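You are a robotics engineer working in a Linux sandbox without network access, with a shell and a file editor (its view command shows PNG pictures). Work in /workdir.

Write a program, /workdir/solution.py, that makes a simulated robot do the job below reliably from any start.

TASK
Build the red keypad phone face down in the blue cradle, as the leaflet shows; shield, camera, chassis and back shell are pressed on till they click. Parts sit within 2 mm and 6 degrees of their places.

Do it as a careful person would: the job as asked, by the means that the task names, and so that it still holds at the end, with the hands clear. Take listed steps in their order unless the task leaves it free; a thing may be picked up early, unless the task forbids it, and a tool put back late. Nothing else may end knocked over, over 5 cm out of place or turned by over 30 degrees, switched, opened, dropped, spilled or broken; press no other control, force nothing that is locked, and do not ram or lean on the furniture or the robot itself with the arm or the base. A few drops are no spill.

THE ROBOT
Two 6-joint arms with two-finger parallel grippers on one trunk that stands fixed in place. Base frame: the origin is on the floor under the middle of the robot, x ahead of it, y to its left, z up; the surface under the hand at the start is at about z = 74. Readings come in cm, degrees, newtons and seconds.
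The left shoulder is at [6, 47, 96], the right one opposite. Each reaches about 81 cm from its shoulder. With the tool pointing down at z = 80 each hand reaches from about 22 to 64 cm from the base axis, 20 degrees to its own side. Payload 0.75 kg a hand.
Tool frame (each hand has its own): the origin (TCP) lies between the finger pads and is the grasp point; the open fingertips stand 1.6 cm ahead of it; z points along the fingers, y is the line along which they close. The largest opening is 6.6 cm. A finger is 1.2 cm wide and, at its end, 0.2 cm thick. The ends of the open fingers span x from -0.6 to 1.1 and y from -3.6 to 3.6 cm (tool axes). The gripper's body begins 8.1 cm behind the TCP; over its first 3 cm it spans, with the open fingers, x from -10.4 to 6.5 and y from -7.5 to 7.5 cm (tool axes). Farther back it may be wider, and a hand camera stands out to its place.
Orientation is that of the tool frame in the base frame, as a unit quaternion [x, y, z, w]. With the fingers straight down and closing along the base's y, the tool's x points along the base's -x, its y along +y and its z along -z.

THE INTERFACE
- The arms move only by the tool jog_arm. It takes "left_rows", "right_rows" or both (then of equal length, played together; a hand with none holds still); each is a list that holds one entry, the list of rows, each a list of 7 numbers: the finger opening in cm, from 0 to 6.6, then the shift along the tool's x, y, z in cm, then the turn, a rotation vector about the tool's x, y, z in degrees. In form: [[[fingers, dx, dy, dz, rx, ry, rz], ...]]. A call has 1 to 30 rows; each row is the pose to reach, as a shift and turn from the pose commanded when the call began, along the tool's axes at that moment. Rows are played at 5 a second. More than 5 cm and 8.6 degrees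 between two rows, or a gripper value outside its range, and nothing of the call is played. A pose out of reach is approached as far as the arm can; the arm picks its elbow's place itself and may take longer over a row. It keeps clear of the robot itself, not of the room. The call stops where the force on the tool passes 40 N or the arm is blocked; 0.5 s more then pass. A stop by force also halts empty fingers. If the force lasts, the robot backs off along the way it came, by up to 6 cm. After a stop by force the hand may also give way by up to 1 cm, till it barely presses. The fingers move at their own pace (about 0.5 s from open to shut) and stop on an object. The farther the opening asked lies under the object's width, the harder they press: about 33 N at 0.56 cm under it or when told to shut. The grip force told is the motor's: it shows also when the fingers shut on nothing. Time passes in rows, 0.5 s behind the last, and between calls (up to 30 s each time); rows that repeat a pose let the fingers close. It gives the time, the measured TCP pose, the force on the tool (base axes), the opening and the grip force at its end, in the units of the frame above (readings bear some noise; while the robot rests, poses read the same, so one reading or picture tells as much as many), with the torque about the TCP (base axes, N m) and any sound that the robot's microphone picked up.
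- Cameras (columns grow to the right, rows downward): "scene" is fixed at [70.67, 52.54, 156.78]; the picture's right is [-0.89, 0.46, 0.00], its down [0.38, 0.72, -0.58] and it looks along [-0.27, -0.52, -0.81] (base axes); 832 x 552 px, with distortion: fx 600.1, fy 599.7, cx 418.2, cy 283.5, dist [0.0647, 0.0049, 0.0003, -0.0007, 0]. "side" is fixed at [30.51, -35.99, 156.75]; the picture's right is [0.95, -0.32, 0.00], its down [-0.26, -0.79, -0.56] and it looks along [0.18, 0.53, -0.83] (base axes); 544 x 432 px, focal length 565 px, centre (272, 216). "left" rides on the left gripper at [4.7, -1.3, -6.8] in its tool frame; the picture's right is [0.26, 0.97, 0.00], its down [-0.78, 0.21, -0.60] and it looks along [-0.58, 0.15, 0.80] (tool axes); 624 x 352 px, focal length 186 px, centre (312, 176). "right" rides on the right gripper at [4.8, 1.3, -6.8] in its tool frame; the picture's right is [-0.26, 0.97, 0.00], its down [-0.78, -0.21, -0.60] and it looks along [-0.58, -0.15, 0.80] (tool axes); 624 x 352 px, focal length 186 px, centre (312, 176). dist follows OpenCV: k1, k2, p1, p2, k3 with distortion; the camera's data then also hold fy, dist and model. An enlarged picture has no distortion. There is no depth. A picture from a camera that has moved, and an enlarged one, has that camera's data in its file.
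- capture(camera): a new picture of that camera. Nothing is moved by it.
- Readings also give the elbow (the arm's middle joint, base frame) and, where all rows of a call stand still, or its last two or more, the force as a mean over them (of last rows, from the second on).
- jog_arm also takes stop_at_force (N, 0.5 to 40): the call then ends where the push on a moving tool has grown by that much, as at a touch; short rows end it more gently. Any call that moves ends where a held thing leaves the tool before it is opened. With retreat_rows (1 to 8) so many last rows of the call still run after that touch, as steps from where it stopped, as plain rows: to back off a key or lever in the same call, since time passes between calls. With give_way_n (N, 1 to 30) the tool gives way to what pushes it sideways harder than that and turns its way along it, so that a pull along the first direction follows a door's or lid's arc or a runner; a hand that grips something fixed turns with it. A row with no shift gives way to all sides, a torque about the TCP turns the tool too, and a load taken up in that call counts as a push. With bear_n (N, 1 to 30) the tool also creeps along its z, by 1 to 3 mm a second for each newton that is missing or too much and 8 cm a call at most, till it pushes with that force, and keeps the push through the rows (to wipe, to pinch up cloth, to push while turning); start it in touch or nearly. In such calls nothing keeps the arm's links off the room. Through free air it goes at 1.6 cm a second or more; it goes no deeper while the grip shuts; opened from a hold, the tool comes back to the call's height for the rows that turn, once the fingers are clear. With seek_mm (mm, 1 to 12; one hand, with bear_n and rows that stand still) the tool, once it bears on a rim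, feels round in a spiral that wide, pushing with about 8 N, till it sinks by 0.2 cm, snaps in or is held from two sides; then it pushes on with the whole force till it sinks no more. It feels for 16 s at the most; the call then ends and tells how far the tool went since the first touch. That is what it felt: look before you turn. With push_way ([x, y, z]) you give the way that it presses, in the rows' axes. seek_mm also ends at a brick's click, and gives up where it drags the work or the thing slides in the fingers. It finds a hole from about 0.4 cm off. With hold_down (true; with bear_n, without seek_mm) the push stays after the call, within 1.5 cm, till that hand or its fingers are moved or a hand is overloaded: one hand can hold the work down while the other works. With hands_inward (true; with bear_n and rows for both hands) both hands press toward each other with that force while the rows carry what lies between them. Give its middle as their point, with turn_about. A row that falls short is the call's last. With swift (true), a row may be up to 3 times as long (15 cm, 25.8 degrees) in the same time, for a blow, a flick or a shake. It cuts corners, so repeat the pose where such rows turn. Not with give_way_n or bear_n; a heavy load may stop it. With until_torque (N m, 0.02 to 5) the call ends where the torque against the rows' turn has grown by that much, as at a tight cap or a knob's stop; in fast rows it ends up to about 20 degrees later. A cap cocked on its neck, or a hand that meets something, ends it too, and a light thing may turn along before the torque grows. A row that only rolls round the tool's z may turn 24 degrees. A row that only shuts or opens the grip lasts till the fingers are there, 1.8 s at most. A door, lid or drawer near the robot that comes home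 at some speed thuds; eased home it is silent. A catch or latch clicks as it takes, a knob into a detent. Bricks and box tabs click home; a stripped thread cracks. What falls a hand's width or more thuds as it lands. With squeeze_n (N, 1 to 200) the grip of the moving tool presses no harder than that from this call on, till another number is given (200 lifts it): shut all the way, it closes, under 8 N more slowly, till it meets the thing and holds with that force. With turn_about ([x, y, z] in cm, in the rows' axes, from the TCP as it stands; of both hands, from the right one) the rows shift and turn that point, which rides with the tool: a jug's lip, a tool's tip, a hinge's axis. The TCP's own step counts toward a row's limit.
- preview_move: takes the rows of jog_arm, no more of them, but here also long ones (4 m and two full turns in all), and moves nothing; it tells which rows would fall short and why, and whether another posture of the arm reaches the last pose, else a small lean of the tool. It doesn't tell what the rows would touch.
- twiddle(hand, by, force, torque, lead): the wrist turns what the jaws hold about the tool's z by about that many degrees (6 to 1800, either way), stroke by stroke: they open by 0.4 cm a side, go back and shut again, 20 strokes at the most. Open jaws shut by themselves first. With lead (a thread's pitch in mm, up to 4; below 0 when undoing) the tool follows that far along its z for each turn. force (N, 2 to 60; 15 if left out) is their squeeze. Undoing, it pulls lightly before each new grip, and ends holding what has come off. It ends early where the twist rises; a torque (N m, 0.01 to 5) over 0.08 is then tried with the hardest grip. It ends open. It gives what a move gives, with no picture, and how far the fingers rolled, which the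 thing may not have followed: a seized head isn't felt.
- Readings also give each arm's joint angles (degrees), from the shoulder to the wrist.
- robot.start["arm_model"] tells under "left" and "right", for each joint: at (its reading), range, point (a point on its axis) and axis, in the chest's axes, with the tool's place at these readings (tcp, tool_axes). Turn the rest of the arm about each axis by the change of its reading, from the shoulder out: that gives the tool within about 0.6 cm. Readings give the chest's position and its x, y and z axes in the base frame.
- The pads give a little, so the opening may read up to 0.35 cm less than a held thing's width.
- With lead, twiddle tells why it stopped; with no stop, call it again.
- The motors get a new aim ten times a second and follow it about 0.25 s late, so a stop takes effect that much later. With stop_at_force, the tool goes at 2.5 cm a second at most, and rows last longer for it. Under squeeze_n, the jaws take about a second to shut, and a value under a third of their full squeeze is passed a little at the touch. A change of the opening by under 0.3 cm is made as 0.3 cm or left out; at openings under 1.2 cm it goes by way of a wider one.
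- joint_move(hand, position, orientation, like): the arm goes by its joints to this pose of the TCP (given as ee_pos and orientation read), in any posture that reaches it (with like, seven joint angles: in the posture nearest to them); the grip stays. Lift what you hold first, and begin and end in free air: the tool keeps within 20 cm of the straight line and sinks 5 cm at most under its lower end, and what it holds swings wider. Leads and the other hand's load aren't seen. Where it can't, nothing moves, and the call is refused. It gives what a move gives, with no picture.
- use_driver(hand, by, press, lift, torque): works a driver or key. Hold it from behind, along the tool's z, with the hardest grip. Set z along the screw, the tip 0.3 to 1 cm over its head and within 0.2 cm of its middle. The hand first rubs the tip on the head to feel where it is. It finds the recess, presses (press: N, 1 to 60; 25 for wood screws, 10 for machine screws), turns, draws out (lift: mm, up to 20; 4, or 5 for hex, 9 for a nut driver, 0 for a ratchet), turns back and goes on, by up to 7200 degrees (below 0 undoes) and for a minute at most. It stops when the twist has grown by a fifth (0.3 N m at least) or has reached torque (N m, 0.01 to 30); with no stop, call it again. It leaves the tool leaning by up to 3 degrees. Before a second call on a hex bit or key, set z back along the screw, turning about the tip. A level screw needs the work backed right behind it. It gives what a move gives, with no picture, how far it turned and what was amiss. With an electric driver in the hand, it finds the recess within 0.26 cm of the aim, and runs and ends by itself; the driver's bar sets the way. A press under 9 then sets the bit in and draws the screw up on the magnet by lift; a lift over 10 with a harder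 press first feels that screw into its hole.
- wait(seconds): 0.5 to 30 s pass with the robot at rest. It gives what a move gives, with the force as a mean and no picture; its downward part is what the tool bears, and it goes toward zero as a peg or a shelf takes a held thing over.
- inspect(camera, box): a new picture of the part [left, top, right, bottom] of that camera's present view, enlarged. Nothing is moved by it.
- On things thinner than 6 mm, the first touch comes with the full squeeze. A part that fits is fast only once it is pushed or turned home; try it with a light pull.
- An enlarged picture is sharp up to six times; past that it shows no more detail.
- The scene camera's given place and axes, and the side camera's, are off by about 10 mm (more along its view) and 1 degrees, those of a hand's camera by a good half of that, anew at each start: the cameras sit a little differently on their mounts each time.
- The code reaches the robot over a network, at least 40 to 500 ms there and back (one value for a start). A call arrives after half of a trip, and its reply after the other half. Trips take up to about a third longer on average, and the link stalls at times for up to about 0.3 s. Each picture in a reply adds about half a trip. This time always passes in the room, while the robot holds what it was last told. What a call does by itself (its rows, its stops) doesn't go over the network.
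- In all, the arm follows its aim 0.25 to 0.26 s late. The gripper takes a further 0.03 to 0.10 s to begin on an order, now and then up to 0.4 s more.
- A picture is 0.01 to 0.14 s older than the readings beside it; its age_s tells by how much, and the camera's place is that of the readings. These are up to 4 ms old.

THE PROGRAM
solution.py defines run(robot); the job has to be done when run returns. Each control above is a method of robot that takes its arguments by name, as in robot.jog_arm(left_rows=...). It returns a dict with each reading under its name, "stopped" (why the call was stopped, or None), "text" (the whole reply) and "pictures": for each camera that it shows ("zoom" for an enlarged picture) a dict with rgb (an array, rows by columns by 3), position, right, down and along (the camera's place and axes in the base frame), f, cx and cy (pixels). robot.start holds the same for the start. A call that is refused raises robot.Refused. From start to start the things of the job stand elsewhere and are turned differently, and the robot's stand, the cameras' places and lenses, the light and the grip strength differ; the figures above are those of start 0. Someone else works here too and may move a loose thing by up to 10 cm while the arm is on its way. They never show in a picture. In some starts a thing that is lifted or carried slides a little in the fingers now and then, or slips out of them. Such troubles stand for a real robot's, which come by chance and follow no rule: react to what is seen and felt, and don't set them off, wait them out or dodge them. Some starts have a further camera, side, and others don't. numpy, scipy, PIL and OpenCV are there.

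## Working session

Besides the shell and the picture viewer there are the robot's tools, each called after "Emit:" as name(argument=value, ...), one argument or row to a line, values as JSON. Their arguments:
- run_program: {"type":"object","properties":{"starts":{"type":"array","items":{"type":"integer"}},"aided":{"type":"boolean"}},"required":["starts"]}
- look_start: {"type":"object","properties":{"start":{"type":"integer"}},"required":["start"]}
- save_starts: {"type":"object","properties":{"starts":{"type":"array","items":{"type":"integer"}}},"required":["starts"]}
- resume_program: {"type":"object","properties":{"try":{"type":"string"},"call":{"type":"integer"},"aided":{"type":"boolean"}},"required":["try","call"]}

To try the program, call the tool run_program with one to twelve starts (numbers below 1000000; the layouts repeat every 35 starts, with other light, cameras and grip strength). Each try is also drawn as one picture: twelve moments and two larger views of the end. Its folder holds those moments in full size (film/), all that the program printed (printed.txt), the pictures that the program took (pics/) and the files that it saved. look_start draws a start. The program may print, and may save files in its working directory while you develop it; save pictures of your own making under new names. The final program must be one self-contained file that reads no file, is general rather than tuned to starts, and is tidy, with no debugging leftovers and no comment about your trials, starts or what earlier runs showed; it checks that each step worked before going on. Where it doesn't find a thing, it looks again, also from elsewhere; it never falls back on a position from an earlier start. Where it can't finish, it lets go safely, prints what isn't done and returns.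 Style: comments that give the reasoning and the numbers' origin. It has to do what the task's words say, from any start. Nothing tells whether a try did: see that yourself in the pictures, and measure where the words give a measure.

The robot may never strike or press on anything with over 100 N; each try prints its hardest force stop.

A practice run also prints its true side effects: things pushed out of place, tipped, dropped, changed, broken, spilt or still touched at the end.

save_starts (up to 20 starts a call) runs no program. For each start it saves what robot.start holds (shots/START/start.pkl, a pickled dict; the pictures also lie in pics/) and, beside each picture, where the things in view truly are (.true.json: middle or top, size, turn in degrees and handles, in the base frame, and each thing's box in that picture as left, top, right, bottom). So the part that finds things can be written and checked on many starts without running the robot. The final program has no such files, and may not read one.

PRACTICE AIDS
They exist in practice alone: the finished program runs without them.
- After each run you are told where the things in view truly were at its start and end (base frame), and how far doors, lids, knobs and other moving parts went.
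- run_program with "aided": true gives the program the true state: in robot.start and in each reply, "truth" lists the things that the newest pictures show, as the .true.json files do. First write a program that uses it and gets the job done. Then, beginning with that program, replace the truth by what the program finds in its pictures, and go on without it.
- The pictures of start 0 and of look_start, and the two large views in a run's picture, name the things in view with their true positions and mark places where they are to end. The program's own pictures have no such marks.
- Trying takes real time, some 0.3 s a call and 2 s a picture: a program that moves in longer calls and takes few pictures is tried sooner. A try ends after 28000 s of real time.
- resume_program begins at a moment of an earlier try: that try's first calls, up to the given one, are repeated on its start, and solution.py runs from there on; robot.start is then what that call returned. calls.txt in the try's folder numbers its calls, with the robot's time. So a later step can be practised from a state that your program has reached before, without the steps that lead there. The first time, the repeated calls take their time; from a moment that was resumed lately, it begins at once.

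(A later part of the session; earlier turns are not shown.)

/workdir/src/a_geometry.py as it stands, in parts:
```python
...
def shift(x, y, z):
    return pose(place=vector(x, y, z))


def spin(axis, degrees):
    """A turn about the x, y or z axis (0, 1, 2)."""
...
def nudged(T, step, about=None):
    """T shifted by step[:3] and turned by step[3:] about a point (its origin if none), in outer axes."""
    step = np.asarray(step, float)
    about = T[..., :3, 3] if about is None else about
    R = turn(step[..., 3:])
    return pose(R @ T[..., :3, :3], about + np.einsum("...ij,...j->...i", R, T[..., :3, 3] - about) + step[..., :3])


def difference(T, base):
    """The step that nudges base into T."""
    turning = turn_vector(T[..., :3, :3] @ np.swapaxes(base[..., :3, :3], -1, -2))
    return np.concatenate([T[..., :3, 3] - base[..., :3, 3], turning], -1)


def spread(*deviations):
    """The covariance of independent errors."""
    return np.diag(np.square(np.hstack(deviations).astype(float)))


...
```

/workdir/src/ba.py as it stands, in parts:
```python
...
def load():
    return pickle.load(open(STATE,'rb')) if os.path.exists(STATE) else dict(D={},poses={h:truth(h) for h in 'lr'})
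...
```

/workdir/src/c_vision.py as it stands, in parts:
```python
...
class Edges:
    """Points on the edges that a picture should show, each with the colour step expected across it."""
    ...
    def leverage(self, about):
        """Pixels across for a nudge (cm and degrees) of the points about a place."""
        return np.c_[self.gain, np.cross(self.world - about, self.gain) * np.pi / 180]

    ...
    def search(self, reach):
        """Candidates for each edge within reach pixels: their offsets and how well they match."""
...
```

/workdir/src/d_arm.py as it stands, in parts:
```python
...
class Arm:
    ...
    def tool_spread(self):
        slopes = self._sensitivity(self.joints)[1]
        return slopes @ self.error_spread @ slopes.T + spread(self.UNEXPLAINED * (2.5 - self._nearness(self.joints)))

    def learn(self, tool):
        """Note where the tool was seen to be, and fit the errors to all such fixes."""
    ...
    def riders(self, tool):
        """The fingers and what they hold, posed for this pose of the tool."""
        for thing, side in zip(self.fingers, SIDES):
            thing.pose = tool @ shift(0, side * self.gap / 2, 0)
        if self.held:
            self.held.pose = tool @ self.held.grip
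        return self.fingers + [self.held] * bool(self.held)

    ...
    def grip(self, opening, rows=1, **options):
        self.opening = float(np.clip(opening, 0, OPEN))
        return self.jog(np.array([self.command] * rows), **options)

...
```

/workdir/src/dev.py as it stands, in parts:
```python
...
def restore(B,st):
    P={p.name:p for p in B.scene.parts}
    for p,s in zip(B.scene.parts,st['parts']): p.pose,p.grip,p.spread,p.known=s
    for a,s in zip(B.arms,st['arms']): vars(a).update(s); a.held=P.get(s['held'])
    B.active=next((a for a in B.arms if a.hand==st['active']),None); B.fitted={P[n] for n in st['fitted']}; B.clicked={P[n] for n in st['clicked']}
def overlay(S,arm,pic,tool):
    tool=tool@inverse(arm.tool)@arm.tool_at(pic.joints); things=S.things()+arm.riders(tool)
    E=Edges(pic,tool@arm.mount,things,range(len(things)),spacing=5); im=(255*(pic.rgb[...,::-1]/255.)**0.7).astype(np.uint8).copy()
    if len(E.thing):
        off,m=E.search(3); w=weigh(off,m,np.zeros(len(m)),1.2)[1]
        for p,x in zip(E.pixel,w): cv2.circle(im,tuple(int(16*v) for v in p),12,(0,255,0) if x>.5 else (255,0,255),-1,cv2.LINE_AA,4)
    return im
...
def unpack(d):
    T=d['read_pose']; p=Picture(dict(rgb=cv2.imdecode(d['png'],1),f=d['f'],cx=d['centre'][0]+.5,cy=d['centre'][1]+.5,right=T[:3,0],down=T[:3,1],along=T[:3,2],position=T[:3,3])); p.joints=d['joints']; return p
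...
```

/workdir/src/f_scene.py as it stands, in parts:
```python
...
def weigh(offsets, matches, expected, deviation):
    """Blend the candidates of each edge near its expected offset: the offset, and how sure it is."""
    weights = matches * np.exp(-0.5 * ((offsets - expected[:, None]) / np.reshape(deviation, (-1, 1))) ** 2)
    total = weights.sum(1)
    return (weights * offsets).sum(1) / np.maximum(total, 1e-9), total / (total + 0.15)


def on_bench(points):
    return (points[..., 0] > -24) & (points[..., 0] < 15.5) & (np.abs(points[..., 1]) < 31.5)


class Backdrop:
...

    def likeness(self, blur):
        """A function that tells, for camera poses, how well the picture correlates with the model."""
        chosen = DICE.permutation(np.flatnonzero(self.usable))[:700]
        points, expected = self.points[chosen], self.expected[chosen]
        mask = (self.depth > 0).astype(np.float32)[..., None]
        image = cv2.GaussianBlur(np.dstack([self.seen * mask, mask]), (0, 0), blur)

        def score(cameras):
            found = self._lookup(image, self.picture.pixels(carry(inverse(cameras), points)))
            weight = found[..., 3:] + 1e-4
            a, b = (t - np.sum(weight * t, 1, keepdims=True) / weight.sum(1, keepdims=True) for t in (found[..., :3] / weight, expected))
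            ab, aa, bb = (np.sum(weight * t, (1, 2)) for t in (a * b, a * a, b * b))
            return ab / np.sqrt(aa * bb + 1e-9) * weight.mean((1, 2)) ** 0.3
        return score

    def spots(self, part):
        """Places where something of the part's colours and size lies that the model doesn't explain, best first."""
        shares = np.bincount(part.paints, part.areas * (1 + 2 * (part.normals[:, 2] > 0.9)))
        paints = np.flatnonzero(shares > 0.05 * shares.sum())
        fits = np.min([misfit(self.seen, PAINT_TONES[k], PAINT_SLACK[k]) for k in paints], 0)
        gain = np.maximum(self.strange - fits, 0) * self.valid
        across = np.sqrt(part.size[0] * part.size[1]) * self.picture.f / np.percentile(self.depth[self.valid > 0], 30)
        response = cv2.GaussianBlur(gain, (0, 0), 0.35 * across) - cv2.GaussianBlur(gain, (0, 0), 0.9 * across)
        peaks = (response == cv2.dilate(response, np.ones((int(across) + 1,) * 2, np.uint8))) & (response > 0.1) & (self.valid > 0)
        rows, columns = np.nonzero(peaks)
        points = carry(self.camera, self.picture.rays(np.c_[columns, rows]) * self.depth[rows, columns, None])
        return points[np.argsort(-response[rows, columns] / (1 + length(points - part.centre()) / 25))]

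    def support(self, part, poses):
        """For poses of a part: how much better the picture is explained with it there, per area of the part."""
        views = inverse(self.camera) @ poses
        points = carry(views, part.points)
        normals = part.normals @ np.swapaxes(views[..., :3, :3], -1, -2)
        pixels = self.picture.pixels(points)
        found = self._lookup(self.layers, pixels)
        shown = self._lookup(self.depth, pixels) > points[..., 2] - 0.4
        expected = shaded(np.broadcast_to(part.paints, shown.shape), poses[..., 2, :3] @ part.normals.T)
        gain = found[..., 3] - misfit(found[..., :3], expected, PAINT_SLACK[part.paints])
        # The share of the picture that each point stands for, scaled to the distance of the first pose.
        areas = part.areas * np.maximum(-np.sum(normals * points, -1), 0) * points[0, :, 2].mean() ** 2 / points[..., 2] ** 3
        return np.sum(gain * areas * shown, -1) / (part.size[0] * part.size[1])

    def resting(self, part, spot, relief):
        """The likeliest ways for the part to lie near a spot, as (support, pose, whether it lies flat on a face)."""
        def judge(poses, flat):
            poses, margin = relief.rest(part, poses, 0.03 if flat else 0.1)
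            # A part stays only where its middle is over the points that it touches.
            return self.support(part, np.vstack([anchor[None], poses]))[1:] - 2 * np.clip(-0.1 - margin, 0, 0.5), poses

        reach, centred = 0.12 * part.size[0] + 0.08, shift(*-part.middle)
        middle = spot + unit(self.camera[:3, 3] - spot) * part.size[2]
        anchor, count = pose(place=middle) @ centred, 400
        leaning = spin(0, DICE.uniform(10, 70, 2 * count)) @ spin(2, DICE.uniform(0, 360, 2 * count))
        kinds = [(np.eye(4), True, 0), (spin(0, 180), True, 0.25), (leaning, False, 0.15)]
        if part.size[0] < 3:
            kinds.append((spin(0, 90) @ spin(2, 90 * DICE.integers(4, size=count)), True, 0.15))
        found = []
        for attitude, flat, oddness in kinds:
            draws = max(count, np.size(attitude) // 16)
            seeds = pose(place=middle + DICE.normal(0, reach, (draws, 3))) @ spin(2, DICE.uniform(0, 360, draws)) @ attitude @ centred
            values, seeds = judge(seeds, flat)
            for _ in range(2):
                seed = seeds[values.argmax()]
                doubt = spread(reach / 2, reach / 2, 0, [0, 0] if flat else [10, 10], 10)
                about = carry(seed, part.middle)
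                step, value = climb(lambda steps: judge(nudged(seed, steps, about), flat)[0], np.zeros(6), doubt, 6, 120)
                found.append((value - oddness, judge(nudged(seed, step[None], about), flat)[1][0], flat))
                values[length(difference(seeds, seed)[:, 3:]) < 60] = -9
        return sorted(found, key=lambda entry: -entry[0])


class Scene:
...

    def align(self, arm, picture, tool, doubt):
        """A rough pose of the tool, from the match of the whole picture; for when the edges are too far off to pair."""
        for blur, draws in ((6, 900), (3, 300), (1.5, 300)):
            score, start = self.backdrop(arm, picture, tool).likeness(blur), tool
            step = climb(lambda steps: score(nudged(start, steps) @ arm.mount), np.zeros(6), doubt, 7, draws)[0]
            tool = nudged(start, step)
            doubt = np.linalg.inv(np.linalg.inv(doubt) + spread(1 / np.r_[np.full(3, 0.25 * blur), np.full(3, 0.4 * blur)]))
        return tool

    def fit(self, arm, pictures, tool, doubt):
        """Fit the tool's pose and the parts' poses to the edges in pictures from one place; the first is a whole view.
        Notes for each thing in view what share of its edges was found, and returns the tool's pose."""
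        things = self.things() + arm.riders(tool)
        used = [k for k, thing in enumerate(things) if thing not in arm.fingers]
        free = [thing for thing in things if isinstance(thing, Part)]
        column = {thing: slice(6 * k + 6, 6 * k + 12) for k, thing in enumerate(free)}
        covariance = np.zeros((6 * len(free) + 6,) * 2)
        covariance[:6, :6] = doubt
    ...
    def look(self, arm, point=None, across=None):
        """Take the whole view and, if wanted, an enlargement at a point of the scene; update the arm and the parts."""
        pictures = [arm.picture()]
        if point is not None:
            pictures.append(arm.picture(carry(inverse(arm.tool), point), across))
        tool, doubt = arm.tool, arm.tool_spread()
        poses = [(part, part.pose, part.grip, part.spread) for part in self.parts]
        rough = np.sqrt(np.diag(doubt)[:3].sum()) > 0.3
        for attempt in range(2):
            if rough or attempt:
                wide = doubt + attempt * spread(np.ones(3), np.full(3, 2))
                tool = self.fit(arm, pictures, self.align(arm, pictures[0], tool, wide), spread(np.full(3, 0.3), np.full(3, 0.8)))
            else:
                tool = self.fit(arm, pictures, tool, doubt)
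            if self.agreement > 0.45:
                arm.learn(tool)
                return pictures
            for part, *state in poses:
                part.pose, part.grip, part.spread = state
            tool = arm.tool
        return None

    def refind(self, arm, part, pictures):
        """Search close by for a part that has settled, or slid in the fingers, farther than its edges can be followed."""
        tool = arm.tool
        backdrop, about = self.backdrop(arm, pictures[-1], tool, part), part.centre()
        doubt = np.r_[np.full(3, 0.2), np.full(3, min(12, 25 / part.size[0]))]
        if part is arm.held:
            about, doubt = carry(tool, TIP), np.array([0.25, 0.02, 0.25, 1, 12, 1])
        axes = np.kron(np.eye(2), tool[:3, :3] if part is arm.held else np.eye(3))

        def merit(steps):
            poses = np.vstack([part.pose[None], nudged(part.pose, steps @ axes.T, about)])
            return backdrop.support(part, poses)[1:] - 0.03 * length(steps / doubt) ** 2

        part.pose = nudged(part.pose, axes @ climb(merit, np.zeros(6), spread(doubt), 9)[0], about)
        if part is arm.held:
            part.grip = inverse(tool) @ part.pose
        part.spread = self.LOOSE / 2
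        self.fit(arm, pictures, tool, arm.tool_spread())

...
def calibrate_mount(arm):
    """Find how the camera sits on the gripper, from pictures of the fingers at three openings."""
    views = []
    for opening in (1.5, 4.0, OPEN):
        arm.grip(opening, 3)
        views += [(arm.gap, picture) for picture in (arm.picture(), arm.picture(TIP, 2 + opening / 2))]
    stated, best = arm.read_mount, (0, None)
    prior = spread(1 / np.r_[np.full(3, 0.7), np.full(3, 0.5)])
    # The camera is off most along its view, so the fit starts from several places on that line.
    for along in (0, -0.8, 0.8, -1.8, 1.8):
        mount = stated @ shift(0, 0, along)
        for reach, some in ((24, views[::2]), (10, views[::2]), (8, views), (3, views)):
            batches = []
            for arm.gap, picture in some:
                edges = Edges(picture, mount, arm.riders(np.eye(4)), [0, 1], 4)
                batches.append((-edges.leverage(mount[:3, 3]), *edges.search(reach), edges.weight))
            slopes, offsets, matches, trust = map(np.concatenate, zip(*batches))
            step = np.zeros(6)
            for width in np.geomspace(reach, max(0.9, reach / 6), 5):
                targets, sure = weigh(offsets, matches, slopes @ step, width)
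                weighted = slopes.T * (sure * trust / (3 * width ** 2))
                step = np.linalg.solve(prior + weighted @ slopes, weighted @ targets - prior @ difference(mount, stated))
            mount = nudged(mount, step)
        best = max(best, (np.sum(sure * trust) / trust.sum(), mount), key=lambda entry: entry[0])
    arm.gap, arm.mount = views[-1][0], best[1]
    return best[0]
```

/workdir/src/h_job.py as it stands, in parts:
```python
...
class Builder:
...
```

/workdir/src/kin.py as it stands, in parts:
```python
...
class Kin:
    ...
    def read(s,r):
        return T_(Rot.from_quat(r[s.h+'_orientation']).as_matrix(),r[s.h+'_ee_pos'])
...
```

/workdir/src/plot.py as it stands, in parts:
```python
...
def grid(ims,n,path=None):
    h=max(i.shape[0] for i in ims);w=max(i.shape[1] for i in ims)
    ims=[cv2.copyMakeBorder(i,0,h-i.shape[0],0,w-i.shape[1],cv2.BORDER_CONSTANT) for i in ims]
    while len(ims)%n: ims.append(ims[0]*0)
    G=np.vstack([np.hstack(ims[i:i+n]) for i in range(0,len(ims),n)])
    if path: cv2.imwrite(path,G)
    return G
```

View /workdir/v/a.png

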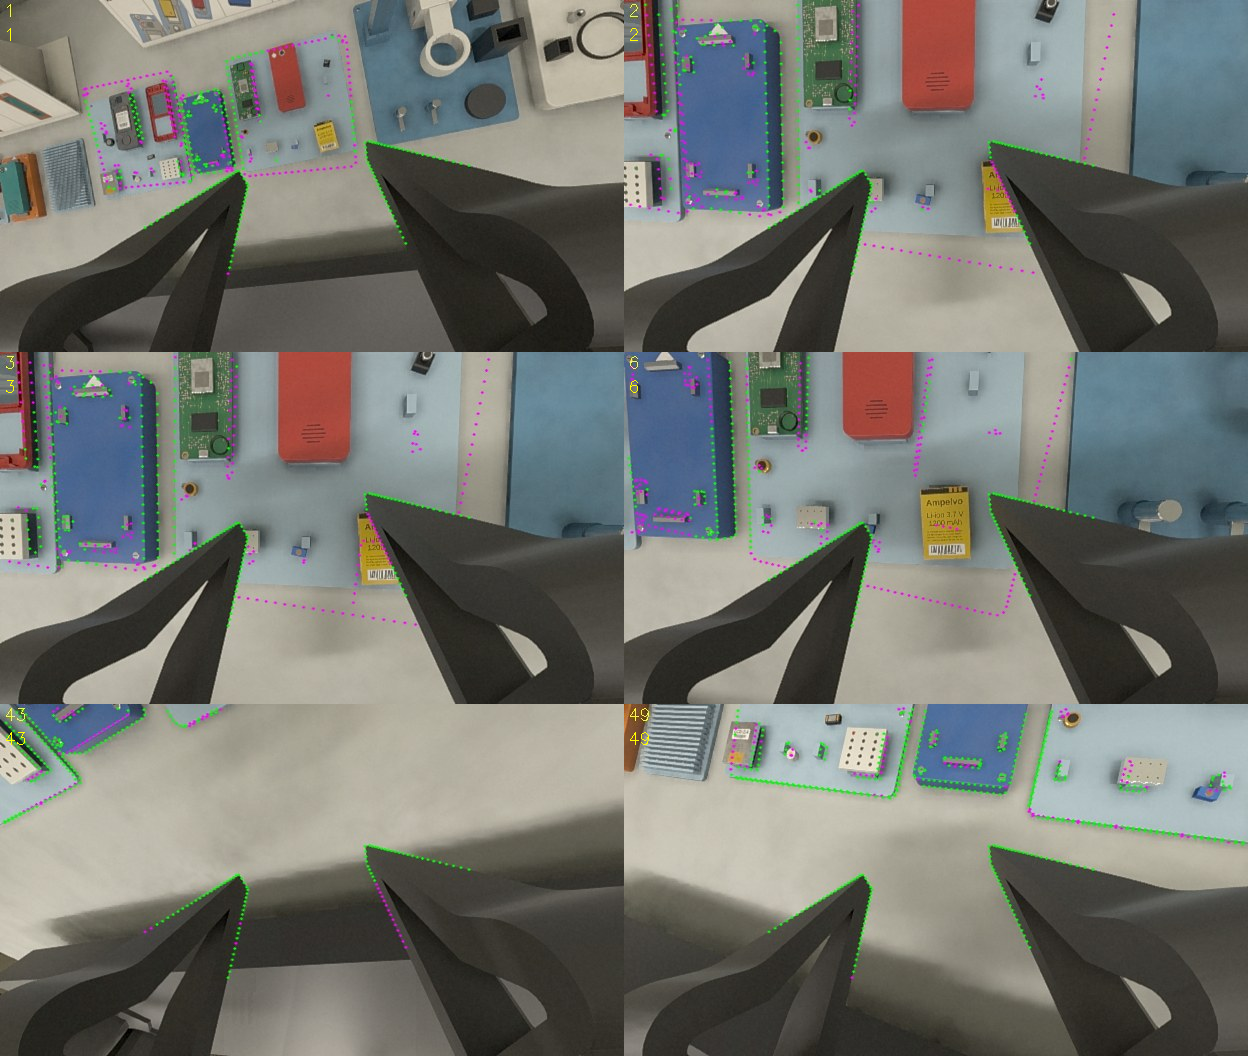

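```bash
cd /workdir; python3 - <<'EOF'
import re
s=open('src/f_scene.py').read()
s=s.replace('''def on_bench(points):''','''def track(views, T, mount, doubt, reaches):
    """Fit T, where T @ mount is the camera's pose, to the edges of things that stay put, seeking them within fewer
    pixels each round. A view is a picture, its things, and which of them to use. Gives (share found, T, covariance)."""
    start, prior = T, np.linalg.inv(doubt)
    for reach in reaches:
        batches = []
        for picture, things, used in views:
            edges = Edges(picture, T @ mount, things, used, 4)
            batches.append((-edges.leverage(T[:3, 3]), *edges.search(reach), edges.weight))
        slopes, offsets, matches, trust = map(np.concatenate, zip(*batches))
        # Where several edges compete, a point would only hold the fit back.
        clear = trust * (matches[:, 0] / (matches.sum(1) + 1e-9)) ** 2
        step = np.zeros(6)
        for width in np.geomspace(0.7 * reach, max(0.9, reach / 5), 8):
            targets, sure = weigh(offsets, matches, slopes @ step, width)
            weighted = slopes.T * (sure * clear / (3 * width ** 2))
            covariance = np.linalg.inv(prior + weighted @ slopes)
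            step = covariance @ (weighted @ targets - prior @ difference(T, start))
        T = nudged(T, step)
    return np.sum(sure * trust) / (trust.sum() + 10), T, covariance


def on_bench(points):''')
open('src/f_scene.py','w').write(s)
EOF
cat > /tmp/t1.py <<'EOF'
import sys; sys.path.insert(0,'/workdir/src')
import dev; from dev import *
from plot import grid
class R: start=pickle.load(open('/workdir/shots/0/start.pkl','rb'))
B=Builder(R); ims=[]
for n in map(int,sys.argv[2:]):
    d=pickle.load(open(f'/workdir/runs/{sys.argv[1]}/look/{n:03}.pkl','rb')); restore(B,d['state']); arm=B.arms[d['hand']=='right']; S=B.scene
    pic=unpack(d['pics'][0]); tool=d['tool']; t0=time.time()
    things=S.things()+arm.riders(tool)
    out=[]
    a,T,c=track([(pic,S.things(),[0])],tool,arm.mount,spread([3]*3,[6]*3),(24,16,10,6,3))
    print(n,round(a,2),difference(T,tool),np.sqrt(np.diag(c)),round(time.time()-t0,2))
    ims.append(overlay(S,arm,pic,T))
grid(ims,2,'/workdir/v/a.png')
EOF
python3 /tmp/t1.py 014_start0 1 2 6 9 11 15
```

```text
1 0.68 [-6.07  1.51 -0.14 -1.49 -6.88 -5.57] [0.39 0.19 0.32 0.29 0.71 0.22] 0.03
2 0.7 [-2.96  0.25  0.16 -1.54 -5.56 -5.69] [0.08 0.05 0.05 0.14 0.2  0.17] 0.04
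6 0.72 [-4.11 -0.07  1.01 -2.23 -6.74 -7.97] [0.08 0.05 0.08 0.17 0.22 0.16] 0.04
9 0.59 [-3.38  0.23 -0.13  0.05 -6.85 -6.95] [0.07 0.06 0.04 0.13 0.24 0.14] 0.04
11 0.72 [-4.05  1.62 -0.54 -2.21 -6.6  -6.6 ] [0.06 0.08 0.11 0.22 0.29 0.14] 0.04
15 0.56 [-1.28 -0.67  0.76 -1.16 -5.87 -3.76] [0.07 0.03 0.03 0.11 0.22 0.2 ] 0.03
```

View /workdir/v/a.png

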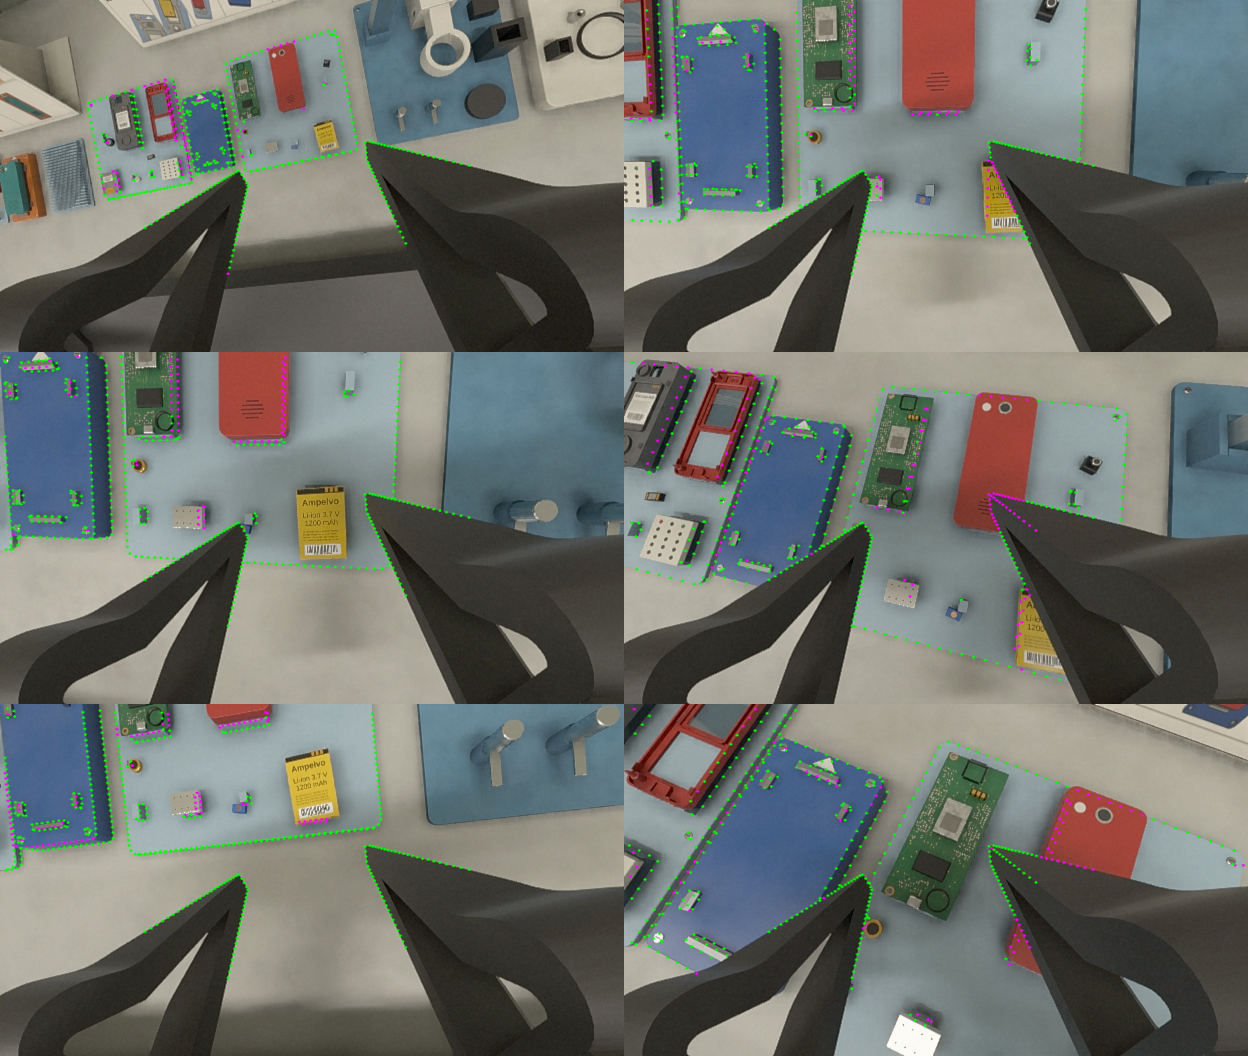

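```bash
cd /workdir; python3 - <<'EOF'
import re
s=open('src/f_scene.py').read()
a=s.index('def track('); b=s.index('def on_bench(')
s=s[:a]+'''def track(views, T, doubt, reaches):
    """Fit a pose that carries the camera to the edges of things that stay put, seeking them within fewer pixels each
    round. views(T) lists the Edges to be expected. Gives the share of them found, the pose and its covariance."""
    start, prior = T, np.linalg.inv(doubt)
    for reach in reaches:
        batches = [(-edges.leverage(T[:3, 3]), *edges.search(reach), edges.weight) for edges in views(T)]
        slopes, offsets, matches, trust = map(np.concatenate, zip(*batches))
        # Where several edges compete, a point would only hold the fit back.
        clear = trust * (matches[:, 0] / (matches.sum(1) + 1e-9)) ** 2
        step = np.zeros(6)
        for width in np.geomspace(0.7 * reach, max(0.9, reach / 5), 8):
            targets, sure = weigh(offsets, matches, slopes @ step, width)
            weighted = slopes.T * (sure * clear / (3 * width ** 2))
            covariance = np.linalg.inv(prior + weighted @ slopes)
            step = covariance @ (weighted @ targets - prior @ difference(T, start))
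        T = nudged(T, step)
    return np.sum(sure * trust) / (trust.sum() + 20), T, covariance


'''+s[b:]
a=s.index('    def likeness(self, blur)'); b=s.index('    def spots(self, part)')
s=s[:a]+s[b:]
a=s.index('    def align(self'); b=s.index('    def fit(self')
s=s[:a]+'''    def align(self, arm, picture, doubt, tries):
        """The tool's rough pose and its covariance, from the best of fits that start within the doubt about it."""
        things, reach = self.things(), np.sqrt(np.diag(doubt)[:3].max()) * picture.f / 8

        def views(tool):
            return [Edges(picture, tool @ arm.mount, things + arm.riders(tool), range(len(things)))]

        starts = DICE.multivariate_normal(np.zeros(6), 0.6 * doubt, tries) * (np.arange(tries) > 0)[:, None]
        reaches = [pixels for pixels in (30, 22, 15, 10, 6, 3) if pixels < 4 * reach + 7]
        _, tool, covariance = max((track(views, start, doubt, reaches) for start in nudged(arm.tool, starts)), key=lambda fit: fit[0])
        return tool, 4 * covariance

'''+s[b:]
a=s.index('        tool, doubt = arm.tool, arm.tool_spread()\n        poses'); b=s.index('    def refind(')
s=s[:a]+'''        poses = [(part, part.pose, part.grip, part.spread) for part in self.parts]
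        doubt = arm.tool_spread()
        for wider, tries in ((0, 1 + int(5 * np.sqrt(doubt[0, 0]))), (1, 20)):
            tool = self.fit(arm, pictures, *self.align(arm, pictures[0], doubt + wider * spread(np.ones(3), np.full(3, 2)), tries))
            if self.agreement > 0.55:
                arm.learn(tool)
                return pictures
            for part, *state in poses:
                part.pose, part.grip, part.spread = state
        return None

'''+s[b:]
a=s.index('    stated, best = arm.read_mount')
s=s[:a]+'''    stated, doubt = arm.read_mount, spread(np.full(3, 0.7), np.full(3, 0.5))

    def views(some):
        def edges(mount):
            for arm.gap, picture in some:
                yield Edges(picture, mount, arm.riders(np.eye(4)), [0, 1], 4)
        return edges

    # The camera is off most along its view, so the fit starts from several places on that line.
    rough = max((track(views(shots[::2]), stated @ shift(0, 0, along), doubt, (24, 10, 4)) for along in (0, -0.8, 0.8, -1.8, 1.8)),
                key=lambda fit: fit[0])[1]
    share, arm.mount, _ = track(views(shots), rough, doubt, (8, 3))
    return share
'''
s=s.replace('''    views = []
    for opening in (1.5, 4.0, OPEN):
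        arm.grip(opening, 3)
        views += [''','''    shots = []
    for opening in (1.5, 4.0, OPEN):
        arm.grip(opening, 3)
        shots += [''')
s=s.replace("points[0, :, 2].mean() ** 2 / points[..., 2] ** 3","points[0, :, 2].mean() ** 2 / np.maximum(points[..., 2], 5) ** 3")
s=s.replace("leaning = spin(0, DICE.uniform(10, 70, 2 * count)) @","leaning = spin(0, DICE.uniform(10, 70, 2 * count) * min(1, 3 / part.size[0])) @")
s=s.replace("doubt = spread(reach / 2, reach / 2, 0, [0, 0] if flat else [10, 10], 10)","doubt = spread(reach / 2, reach / 2, 0, [0 if flat else min(10, 25 / part.size[0])] * 2, 10)")
open('src/f_scene.py','w').write(s)
EOF
```

```text
(no output)
```

Emit:
run_program(
  starts=[0,8],
)

```text
start 0: the program ran to its end; ended at 132 s after 105 calls; force stops 0; side effects: none; picture: runs/015_start0/film.png
truly, at the start (base frame, cm): front housing middle [53.0, 22.0, 75.6], turned -90.0 degrees; display module middle [40.3, 38.5, 75.3], turned -90.0 degrees; rubber keypad middle [40.5, 22.0, 75.4], turned -90.0 degrees; earpiece capsule middle [44.2, 27.2, 74.6], turned -84.0 degrees; blue microphone middle [39.7, -5.8, 74.6], turned -101.0 degrees; green main board middle [53.0, 2.0, 75.3], turned -90.0 degrees; brass buzzer motor middle [44.9, 3.8, 74.6], turned -85.0 degrees; round loudspeaker middle [49.7, 37.2, 74.7], turned -84.0 degrees; white torch lamp middle [39.9, 31.5, 74.7], turned -92.0 degrees; yellow battery middle [40.3, -12.4, 75.4], turned -86.0 degrees; processor shield middle [40.5, -1.3, 75.3], turned -90.0 degrees; camera module middle [54.1, -15.0, 74.9], turned -112.0 degrees; grey chassis middle [53.0, 31.0, 75.7], turned -90.0 degrees; red back shell middle [53.0, -7.0, 75.5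], turned -90.0 degrees; stage clip middle [40.3, -26.0, 75.8], turned -90.0 degrees; microscope column middle [57.0, -24.8, 83.3], turned -90.0 degrees
truly, at the end (base frame, cm): front housing middle [53.0, 22.0, 75.6], turned -90.0 degrees; display module middle [40.3, 38.5, 75.3], turned -90.0 degrees; rubber keypad middle [40.5, 22.0, 75.4], turned -90.0 degrees; earpiece capsule middle [44.2, 27.2, 74.6], turned -84.0 degrees; blue microphone middle [39.7, -5.8, 74.6], turned -101.0 degrees; green main board middle [53.0, 2.0, 75.3], turned -90.0 degrees; brass buzzer motor middle [44.9, 3.8, 74.6], turned -85.0 degrees; round loudspeaker middle [49.7, 37.2, 74.7], turned -84.0 degrees; white torch lamp middle [39.9, 31.5, 74.7], turned -92.0 degrees; yellow battery middle [40.3, -12.4, 75.4], turned -86.0 degrees; processor shield middle [40.5, -1.3, 75.3], turned -90.0 degrees; camera module middle [54.1, -15.0, 74.9], turned -112.0 degrees; grey chassis middle [53.0, 31.0, 75.7], turned -90.0 degrees; red back shell middle [53.0, -7.0, 75.5], turned -90.0 degrees; stage plate middle [40.5, -40.0, 74.9], turned -90.0 degrees; stage clip middle [40.3, -31.5, 75.8], turned -90.0 degrees
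survey: ['earpiece True d[-0.   -0.02  0.07] yaw1 tilt8/0']
calls 105 t 131 real 179 cpu 35 stops [] fitted 0

start 8: the program ran to its end; ended at 115 s after 98 calls; force stops 0; side effects: none; picture: runs/015_start8/film.png
truly, at the start (base frame, cm): front housing middle [53.0, 17.0, 75.6], turned -90.0 degrees; display module middle [40.5, 33.8, 75.3], turned -90.0 degrees; rubber keypad middle [40.5, 17.0, 75.4], turned -90.0 degrees; earpiece capsule middle [42.5, 27.2, 74.6], turned -96.0 degrees; blue microphone middle [40.1, -12.6, 74.6], turned -79.0 degrees; green main board middle [53.0, -3.0, 75.3], turned -90.0 degrees; brass buzzer motor middle [44.9, -4.7, 74.6], turned -75.0 degrees; round loudspeaker middle [52.8, 33.9, 75.0], turned -92.0 degrees; white torch lamp middle [39.5, 25.5, 74.7], turned -82.0 degrees; yellow battery middle [40.5, -17.2, 75.4], turned -90.0 degrees; processor shield middle [41.5, -6.1, 75.0], turned -91.0 degrees; camera module middle [50.4, -20.3, 75.1], turned -87.0 degrees; grey chassis middle [53.0, 26.0, 75.7], turned -90.0 degrees; red back shell middle [53.0, -12.0, 75.5], turned -90.0 degrees; teal back cover middle [43.8, 60.5, 76.3], turned -90.0 degrees; smartphone frame middle [43.8, 60.5, 76.0], turned -90.0 degrees
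truly, at the end (base frame, cm): front housing middle [53.0, 17.0, 75.6], turned -90.0 degrees; display module middle [40.5, 33.8, 75.3], turned -90.0 degrees; rubber keypad middle [40.5, 17.0, 75.4], turned -90.0 degrees; earpiece capsule middle [42.5, 27.2, 74.6], turned -96.0 degrees; blue microphone middle [40.1, -12.6, 74.6], turned -79.0 degrees; green main board middle [53.0, -3.0, 75.3], turned -90.0 degrees; brass buzzer motor middle [44.9, -4.7, 74.6], turned -75.0 degrees; round loudspeaker middle [52.8, 33.9, 75.0], turned -92.0 degrees; white torch lamp middle [39.5, 25.5, 74.7], turned -82.0 degrees; yellow battery middle [40.5, -17.2, 75.4], turned -90.0 degrees; processor shield middle [41.5, -6.1, 75.0], turned -91.0 degrees; camera module middle [50.4, -20.3, 75.1], turned -87.0 degrees; grey chassis middle [53.0, 26.0, 75.7], turned -90.0 degrees; red back shell middle [53.0, -12.0, 75.5], turned -90.0 degrees; stage clip middle [40.3, -36.5, 75.8], turned -90.0 degrees; stage plate middle [40.5, -45.0, 74.9], turned -90.0 degrees
survey: ['keypad True d[-0.    0.01 -0.03] yaw180 tilt0/0']
calls 98 t 114 real 163 cpu 32 stops [] fitted 0
```

```bash
cd /workdir; cat runs/015_start8/log.txt | cut -c1-200
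```

```text
[4 7]  grip 1.5 gap 1.5 force 0.1
[7 9]  grip 4.0 gap 4.0 force 0.0
[10 11]  grip 6.6 gap 6.6 force 0.0
[12 11] mount 0.82 [ 0.29 -0.    0.   -0.89  0.79  0.03]
[13 11] fit#1 r agr0.71 inn [ 1.29 -2.98 -0.24 -0.83  0.84  2.05] 
[13 11] hunt shell
[15 17]  fit#2 r agr0.62 inn [ 0.28 -0.72  0.14  0.31 -0.19 -0.21] 
[16 17]   resting shell [  6.2  -19.07   1.11] 3.72(6.52 -19.03 1.10 h1.1 t0.0) 3.58(6.53 -19.02 1.10 h-179.0 t0.0) 3.44(6.37 -18.95 0.83 h-1.0 t3.2)
[16 17]   fit#4 r agr0.78 inn [ 0.01  0.01  0.   -0.03 -0.02 -0.04] 
[16 17]  find shell True (6.54 -19.04 1.09 h0.1 t0.1)
[16 17] hunt board
[18 20]  fit#5 r agr0.70 inn [ 0.04  0.08  0.03  0.   -0.01 -0.02] 
[19 20]   resting board [ 6.57 -9.96  1.11] 2.70(6.50 -10.03 1.10 h-0.0 t0.0) 1.95(6.50 -10.07 1.10 h179.8 t0.0) 1.85(6.43 -10.03 1.54 h-1.3 t180.0)
[19 20]   fit#7 r agr0.77 inn [-0.   -0.01 -0.01  0.02  0.02 -0.03] 
[19 20]  find board True (6.52 -10.00 1.11 h-0.0 t0.1)
[19 20] hunt battery
[21 24]  fit#8 r agr0.59 inn [ 0.02  0.03  0.04  0.05 -0.07 -0.05] 
[22 24]   resting battery [ -4.9  -24.09   1.12] 1.49(-5.95 -24.19 1.10 h-1.4 t0.0) 0.78(-5.95 -24.20 1.10 h179.3 t0.0) 0.76(-6.17 -24.20 1.63 h-178.2 t180.0)
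[22 24]   fit#10 r agr0.67 inn [-0.03 -0.   -0.04  0.05 -0.04  0.  ] 
[22 24]  find battery True (-6.04 -24.24 1.11 h-0.0 t0.2)
[22 24] hunt shield
[24 28]  fit#11 r agr0.73 inn [ 0.04  0.03 -0.03  0.11 -0.01 -0.12] 
[25 28]   resting shield [ -5.   -13.15   0.86] 4.07(-5.00 -13.12 0.88 h-1.0 t17.3) 3.81(-4.86 -13.19 1.46 h0.0 t180.0) 3.81(-4.86 -13.19 1.46 h-90.0 t180.0)
[25 28]   fit#13 r agr0.75 inn [ 0.    0.    0.   -0.01 -0.    0.  ] 
[25 28]  find shield True (-5.10 -13.13 0.83 h-0.9 t29.7)
[25 28] hunt camera
[27 31]  fit#14 r agr0.65 inn [ 0.03 -0.06  0.02 -0.06  0.06  0.04] 
[28 31]   resting camera [  3.86 -27.11   0.38] 3.46(3.96 -27.01 0.82 h-177.7 t43.9) 3.06(3.96 -27.43 1.03 h106.4 t50.3) 2.91(3.90 -27.18 0.40 h-2.9 t0.0)
[28 31]   fit#16 r agr0.68 inn [-0.    0.03 -0.02  0.02  0.02  0.  ] 
[28 31]  find camera True (3.95 -26.97 0.79 h3.2 t44.6)
[28 31] hunt buzzer
[30 36]  fit#17 r agr0.75 inn [-0.    0.05  0.01  0.01 -0.03 -0.05] 
[31 36]   resting buzzer [ -6.51 -22.92   1.71] 2.66(-6.48 -22.57 1.97 h0.0 t180.0) 2.64(-6.59 -22.68 1.97 h0.0 t180.0) 2.33(-6.59 -22.85 2.23 h-112.4 t90.0)
[31 36]   fit#19 r agr0.68 inn [ 0.    0.02 -0.   -0.04  0.01  0.02] 
[32 36]   resting buzzer [ -4.48 -25.04   1.56] 1.70(-5.62 -24.39 1.97 h90.0 t180.0) 1.62(-5.68 -24.82 1.97 h0.0 t180.0) 1.34(-5.33 -24.25 2.23 h-31.6 t90.0)
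[32 36]   fit#21 r agr0.64 inn [ 0.    0.    0.   -0.02  0.05 -0.  ] 
[33 36]   resting buzzer [ -4.26 -22.93   1.61] 1.97(-5.36 -22.56 1.97 h90.0 t180.0) 1.83(-4.97 -22.56 1.97 h0.0 t180.0) 1.66(-5.60 -22.60 1.64 h-146.0 t0.0)
[33 36]   fit#23 r agr0.64 inn [ 0.01 -0.    0.   -0.    0.06  0.  ] 
[33 36]  find buzzer False (-6.00 -8.25 1.10 h0.0 t0.0)
[35 40]  fit#24 r agr0.70 inn [ 0.02  0.03  0.   -0.    0.03 -0.02] 
[36 40]   resting buzzer [-1.73 -4.36 -0.05] 0.00(-1.57 -3.54 1.37 h82.9 t0.0) 0.00(-1.28 -4.17 1.37 h145.9 t0.0) -0.15(-1.19 -4.36 1.90 h-41.3 t64.9)
[37 40]   resting buzzer [  3.86 -16.61   0.35] -0.26(4.84 -17.17 2.49 h-178.6 t110.7) -0.48(4.73 -16.27 2.40 h125.6 t90.0) -0.90(3.63 -15.73 2.06 h148.7 t49.3)
[38 40]   resting buzzer [ -1.62 -11.74   0.38] 3.07(-1.63 -11.67 0.55 h-119.7 t14.6) 2.98(-1.64 -11.67 0.51 h27.0 t11.0) 2.88(-1.62 -11.68 0.40 h-55.6 t0.0)
[38 40]   fit#28 r agr0.72 inn [ 0. -0. -0.  0.  0. -0.] 
[38 40]  find buzzer True (-1.66 -11.58 0.60 h-1.8 t0.2)
[38 40] hunt microphone
[40 44]  fit#29 r agr0.72 inn [-0.05  0.03  0.01 -0.14 -0.1   0.  ] 
[41 44]   resting microphone [ -5.69 -23.12   1.67] 0.49(-5.62 -22.62 1.65 h92.6 t0.0) 0.49(-5.62 -22.62 1.65 h-87.8 t0.0) 0.38(-5.64 -22.65 1.79 h-82.3 t16.3)
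[42 44]   resting microphone [ -4.51 -24.94   1.67] 0.43(-5.45 -24.68 1.65 h-29.6 t0.0) 0.42(-5.46 -24.65 1.65 h52.5 t0.0) 0.27(-5.39 -24.89 1.70 h-30.8 t4.2)
[42 44]  find microphone False (-6.00 -18.45 1.10 h0.0 t0.0)
[44 47]  fit#32 r agr0.75 inn [ 0.02  0.05  0.03 -0.16 -0.02  0.1 ] 
[45 47]   resting microphone [ -5.39 -23.04   1.59] 0.47(-5.93 -22.70 1.65 h13.7 t0.0) 0.46(-5.74 -22.67 1.65 h153.6 t0.0) 0.38(-5.87 -22.74 1.78 h177.0 t17.1)
[46 47]   resting microphone [ -5.56 -25.28   1.69] 0.44(-6.18 -25.15 1.65 h-23.8 t0.0) 0.38(-6.20 -25.01 1.65 h-117.2 t0.0) 0.28(-6.01 -25.04 1.79 h151.1 t12.2)
[46 47]  find microphone False (-6.00 -18.45 1.10 h0.0 t0.0)
[48 51]  fit#35 r agr0.72 inn [ 0.01 -0.04  0.06 -0.04  0.04 -0.  ] 
[49 51]   resting microphone [ -4.63 -23.23   1.72] 0.55(-4.68 -23.52 1.65 h-178.1 t0.0) 0.55(-4.68 -23.60 1.65 h1.1 t0.0) 0.43(-4.74 -23.38 1.79 h-0.0 t15.0)
[50 51]   resting microphone [ -4.64 -24.75   1.72] 0.54(-4.82 -24.26 1.65 h179.0 t0.0) 0.54(-4.82 -24.23 1.65 h-21.1 t0.0) 0.42(-4.90 -24.26 1.78 h-1.7 t17.1)
[50 51]  find microphone False (-6.00 -18.45 1.10 h0.0 t0.0)
[52 54]  fit#38 r agr0.75 inn [ 0.01 -0.02 -0.02  0.08  0.03 -0.01] 
[53 54]   resting microphone [ -4.02 -22.68   1.63] 0.35(-4.28 -22.47 1.65 h75.9 t0.0) 0.30(-4.11 -22.70 1.65 h169.2 t0.0) 0.24(-4.05 -22.83 1.81 h-0.4 t20.6)
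[54 54]   resting microphone [-2.53  3.71  1.32] 0.10(-2.43 3.09 1.69 h-118.7 t44.8) 0.02(-2.23 3.26 2.02 h36.4 t79.7) 0.00(-2.03 3.86 1.37 h-146.1 t0.0)
[54 54]  find microphone False (-6.00 -18.45 1.10 h0.0 t0.0)
[56 59]  fit#41 r agr0.80 inn [ 0.03 -0.04 -0.05 -0.02  0.15 -0.06] 
[57 59]   resting microphone [ -8.52 -22.94   1.63] -0.15(-7.50 -22.63 1.93 h-163.0 t46.9) -0.15(-7.60 -22.47 2.00 h15.8 t90.0) -0.27(-7.67 -22.44 1.66 h-146.4 t0.0)
[58 59]   resting microphone [ -7.99 -22.59   1.6 ] 0.00(-7.43 -22.53 1.66 h17.5 t0.0) 0.00(-7.34 -22.41 1.66 h107.2 t0.0) -0.15(-7.70 -22.62 1.97 h3.9 t58.0)
[59 59]   resting microphone [ -8.44 -25.69   1.65] -1.25(-8.46 -25.56 2.26 h-173.0 t77.9) -1.36(-8.69 -25.45 2.26 h-136.2 t76.5) -1.64(-8.84 -25.60 2.25 h-59.7 t90.0)
[59 59]  find microphone False (-6.00 -18.45 1.10 h0.0 t0.0)
[61 63]  fit#45 r agr0.70 inn [ 0.   -0.   -0.02 -0.04  0.06 -0.04] 
[62 63]   resting microphone [ -4.39 -24.08   1.67] -0.46(-4.88 -23.73 2.28 h47.8 t69.4) -1.07(-4.81 -23.61 2.15 h-147.5 t46.8) -2.01(-4.74 -24.17 2.00 h-158.4 t90.0)
[63 63]   resting microphone [ -8.31 -22.61   1.58] -0.67(-8.13 -21.97 1.67 h-88.9 t48.8) -1.02(-8.39 -21.83 1.86 h4.0 t48.1) -1.86(-7.87 -22.06 1.00 h102.2 t90.0)
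[64 63]   resting microphone [ -6.47 -19.36   0.47] 4.74(-6.36 -19.65 0.40 h12.1 t0.0) 4.49(-6.37 -19.64 0.42 h-169.4 t2.4) 3.76(-6.55 -19.17 1.10 h-168.8 t0.0)
[64 63]   fit#49 r agr0.72 inn [ 0.01 -0.01  0.01  0.01 -0.   -0.01] 
[64 63]  find microphone True (-6.36 -19.66 0.40 h11.7 t0.1)
[68 78]  grip 1.5 gap 1.52 force 0.0
[71 80]  grip 4.0 gap 4.03 force 0.0
[74 82]  grip 6.6 gap 6.6 force 0.1
[76 82] mount 0.83 [ 0.84 -0.07 -1.15  0.27  0.3  -0.32]
[77 82] fit#50 l agr0.74 inn [ 1.63 -2.57 -0.17  0.14  1.55  0.25] 
[77 82] hunt housing
[79 91]  fit#51 l agr0.60 inn [ 0.06  0.18  0.03 -0.03 -0.05  0.1 ] 
[80 91]   resting housing [ 9.59 10.05  1.12] 1.76(6.37 10.05 1.10 h0.7 t0.0) 0.60(10.87 10.11 2.17 h-179.2 t10.3) 0.40(6.34 10.03 1.77 h-0.5 t6.1)
[80 91]   fit#53 l agr0.70 inn [ 0.02 -0.   -0.   -0.    0.   -0.03] 
[80 91]  find housing True (6.49 10.02 1.10 h0.2 t0.1)
[80 91] hunt chassis
[82 95]  fit#54 l agr0.61 inn [-0.02  0.06 -0.04 -0.03  0.08  0.02] 
[83 95]   resting chassis [ 6.52 19.19  1.12] 3.03(6.47 19.02 1.10 h0.5 t0.0) 2.80(6.51 19.10 1.10 h-179.7 t0.0) 2.74(6.65 19.06 0.88 h-0.5 t3.8)
[83 95]   fit#56 l agr0.71 inn [ 0.01  0.01 -0.   -0.01  0.   -0.02] 
[83 95]  find chassis True (6.48 19.05 1.10 h0.1 t0.1)
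[83 95] hunt display
[85 99]  fit#57 l agr0.68 inn [ 0.02 -0.01  0.01 -0.04 -0.14 -0.07] 
[86 99]   resting display [-5.63 26.92  1.08] 3.95(-5.99 26.92 1.10 h0.2 t0.0) 3.83(-6.01 26.90 1.22 h0.0 t2.7) 3.25(-5.96 26.93 1.51 h90.0 t180.0)
[86 99]   fit#59 l agr0.78 inn [ 0.   -0.    0.   -0.    0.01 -0.02] 
[86 99]  find display True (-6.00 26.85 1.10 h0.0 t0.0)
[86 99] hunt keypad
[88 103]  fit#60 l agr0.67 inn [-0.01 -0.05 -0.01 -0.03 -0.1  -0.06] 
[89 103]   resting keypad [-5.9  10.01  1.13] 4.01(-6.00 9.99 1.10 h-179.7 t0.0) 3.92(-6.03 10.01 1.22 h-178.9 t3.2) 3.56(-6.04 10.07 1.10 h90.0 t0.0)
[89 103]   fit#62 l agr0.71 inn [ 0.01  0.01  0.03  0.05  0.01 -0.03] 
[89 103]  find keypad True (-6.01 10.00 1.09 h180.0 t0.2)
[89 103] hunt loudspeaker
[91 108]  fit#63 l agr0.73 inn [-0.01 -0.01 -0.   -0.01  0.08 -0.05] 
[92 108]   resting loudspeaker [ 6.57 27.06  0.39] 2.54(6.25 26.94 0.84 h25.0 t26.1) 2.53(6.26 26.94 0.83 h-156.6 t25.3) 2.42(6.56 27.04 0.40 h98.2 t0.0)
[92 108]   fit#65 l agr0.76 inn [-0.   -0.   -0.   -0.    0.01 -0.  ] 
[92 108]  find loudspeaker True (6.25 26.94 0.84 h0.4 t26.6)
[92 108] hunt earpiece
[94 111]  fit#66 l agr0.73 inn [-0.01  0.01  0.02 -0.06 -0.07 -0.01] 
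[95 111]   resting earpiece [-3.91 20.3   0.38] 3.74(-3.93 20.22 0.56 h175.0 t13.5) 3.71(-3.93 20.23 0.55 h-5.1 t13.3) 3.44(-3.95 20.25 0.40 h-5.7 t0.0)
[95 111]   fit#68 l agr0.75 inn [-0.    0.01  0.01 -0.   -0.   -0.02] 
[95 111]  find earpiece True (-3.99 20.22 0.49 h-6.1 t1.5)
[95 111] hunt lamp
[97 114]  fit#69 l agr0.69 inn [-0.01 -0.01  0.01  0.04  0.   -0.06] 
[98 114]   resting lamp [-6.89 18.66  0.43] 2.97(-6.96 18.58 0.40 h-1.1 t0.0) 2.95(-6.97 18.59 0.40 h121.2 t0.0) 2.72(-6.86 18.38 0.81 h167.0 t43.7)
[98 114]   fit#71 l agr0.71 inn [ 0.    0.02  0.01  0.    0.   -0.03] 
[98 114]  find lamp True (-6.97 18.58 0.40 h-0.2 t0.0)
[98 114] housing True d[0.02 0.01 0.  ] yaw-0 tilt0/0
[98 114] display True d[0.   0.05 0.  ] yaw0 tilt0/0
[98 114] keypad True d[-0.    0.01 -0.03] yaw180 tilt0/0
[98 114] earpiece True d[-0.01  0.02  0.1 ] yaw-0 tilt2/0
[98 114] microphone True d[ 0.04 -0.06 -0.01] yaw1 tilt0/0
[98 114] board True d[0.03 0.04 0.03] yaw-0 tilt1/0
[98 114] shield True d[ 0.   -0.03  0.03] yaw0 tilt30/30
[98 114] camera True d[ 0.06 -0.01  0.02] yaw0 tilt44/45
[98 114] buzzer True d[-0.06  0.05  0.05] yaw0 tilt1/0
[98 114] chassis True d[ 0.02  0.03 -0.03] yaw0 tilt0/0
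[98 114] loudspeaker True d[0.06 0.05 0.07] yaw0 tilt27/26
[98 114] lamp True d[ 0.03  0.08 -0.03] yaw0 tilt0/0
[98 114] battery True d[-0.   -0.08 -0.01] yaw-0 tilt0/0
[98 114] shell True d[ 0.02 -0.02 -0.05] yaw-0 tilt0/0
```

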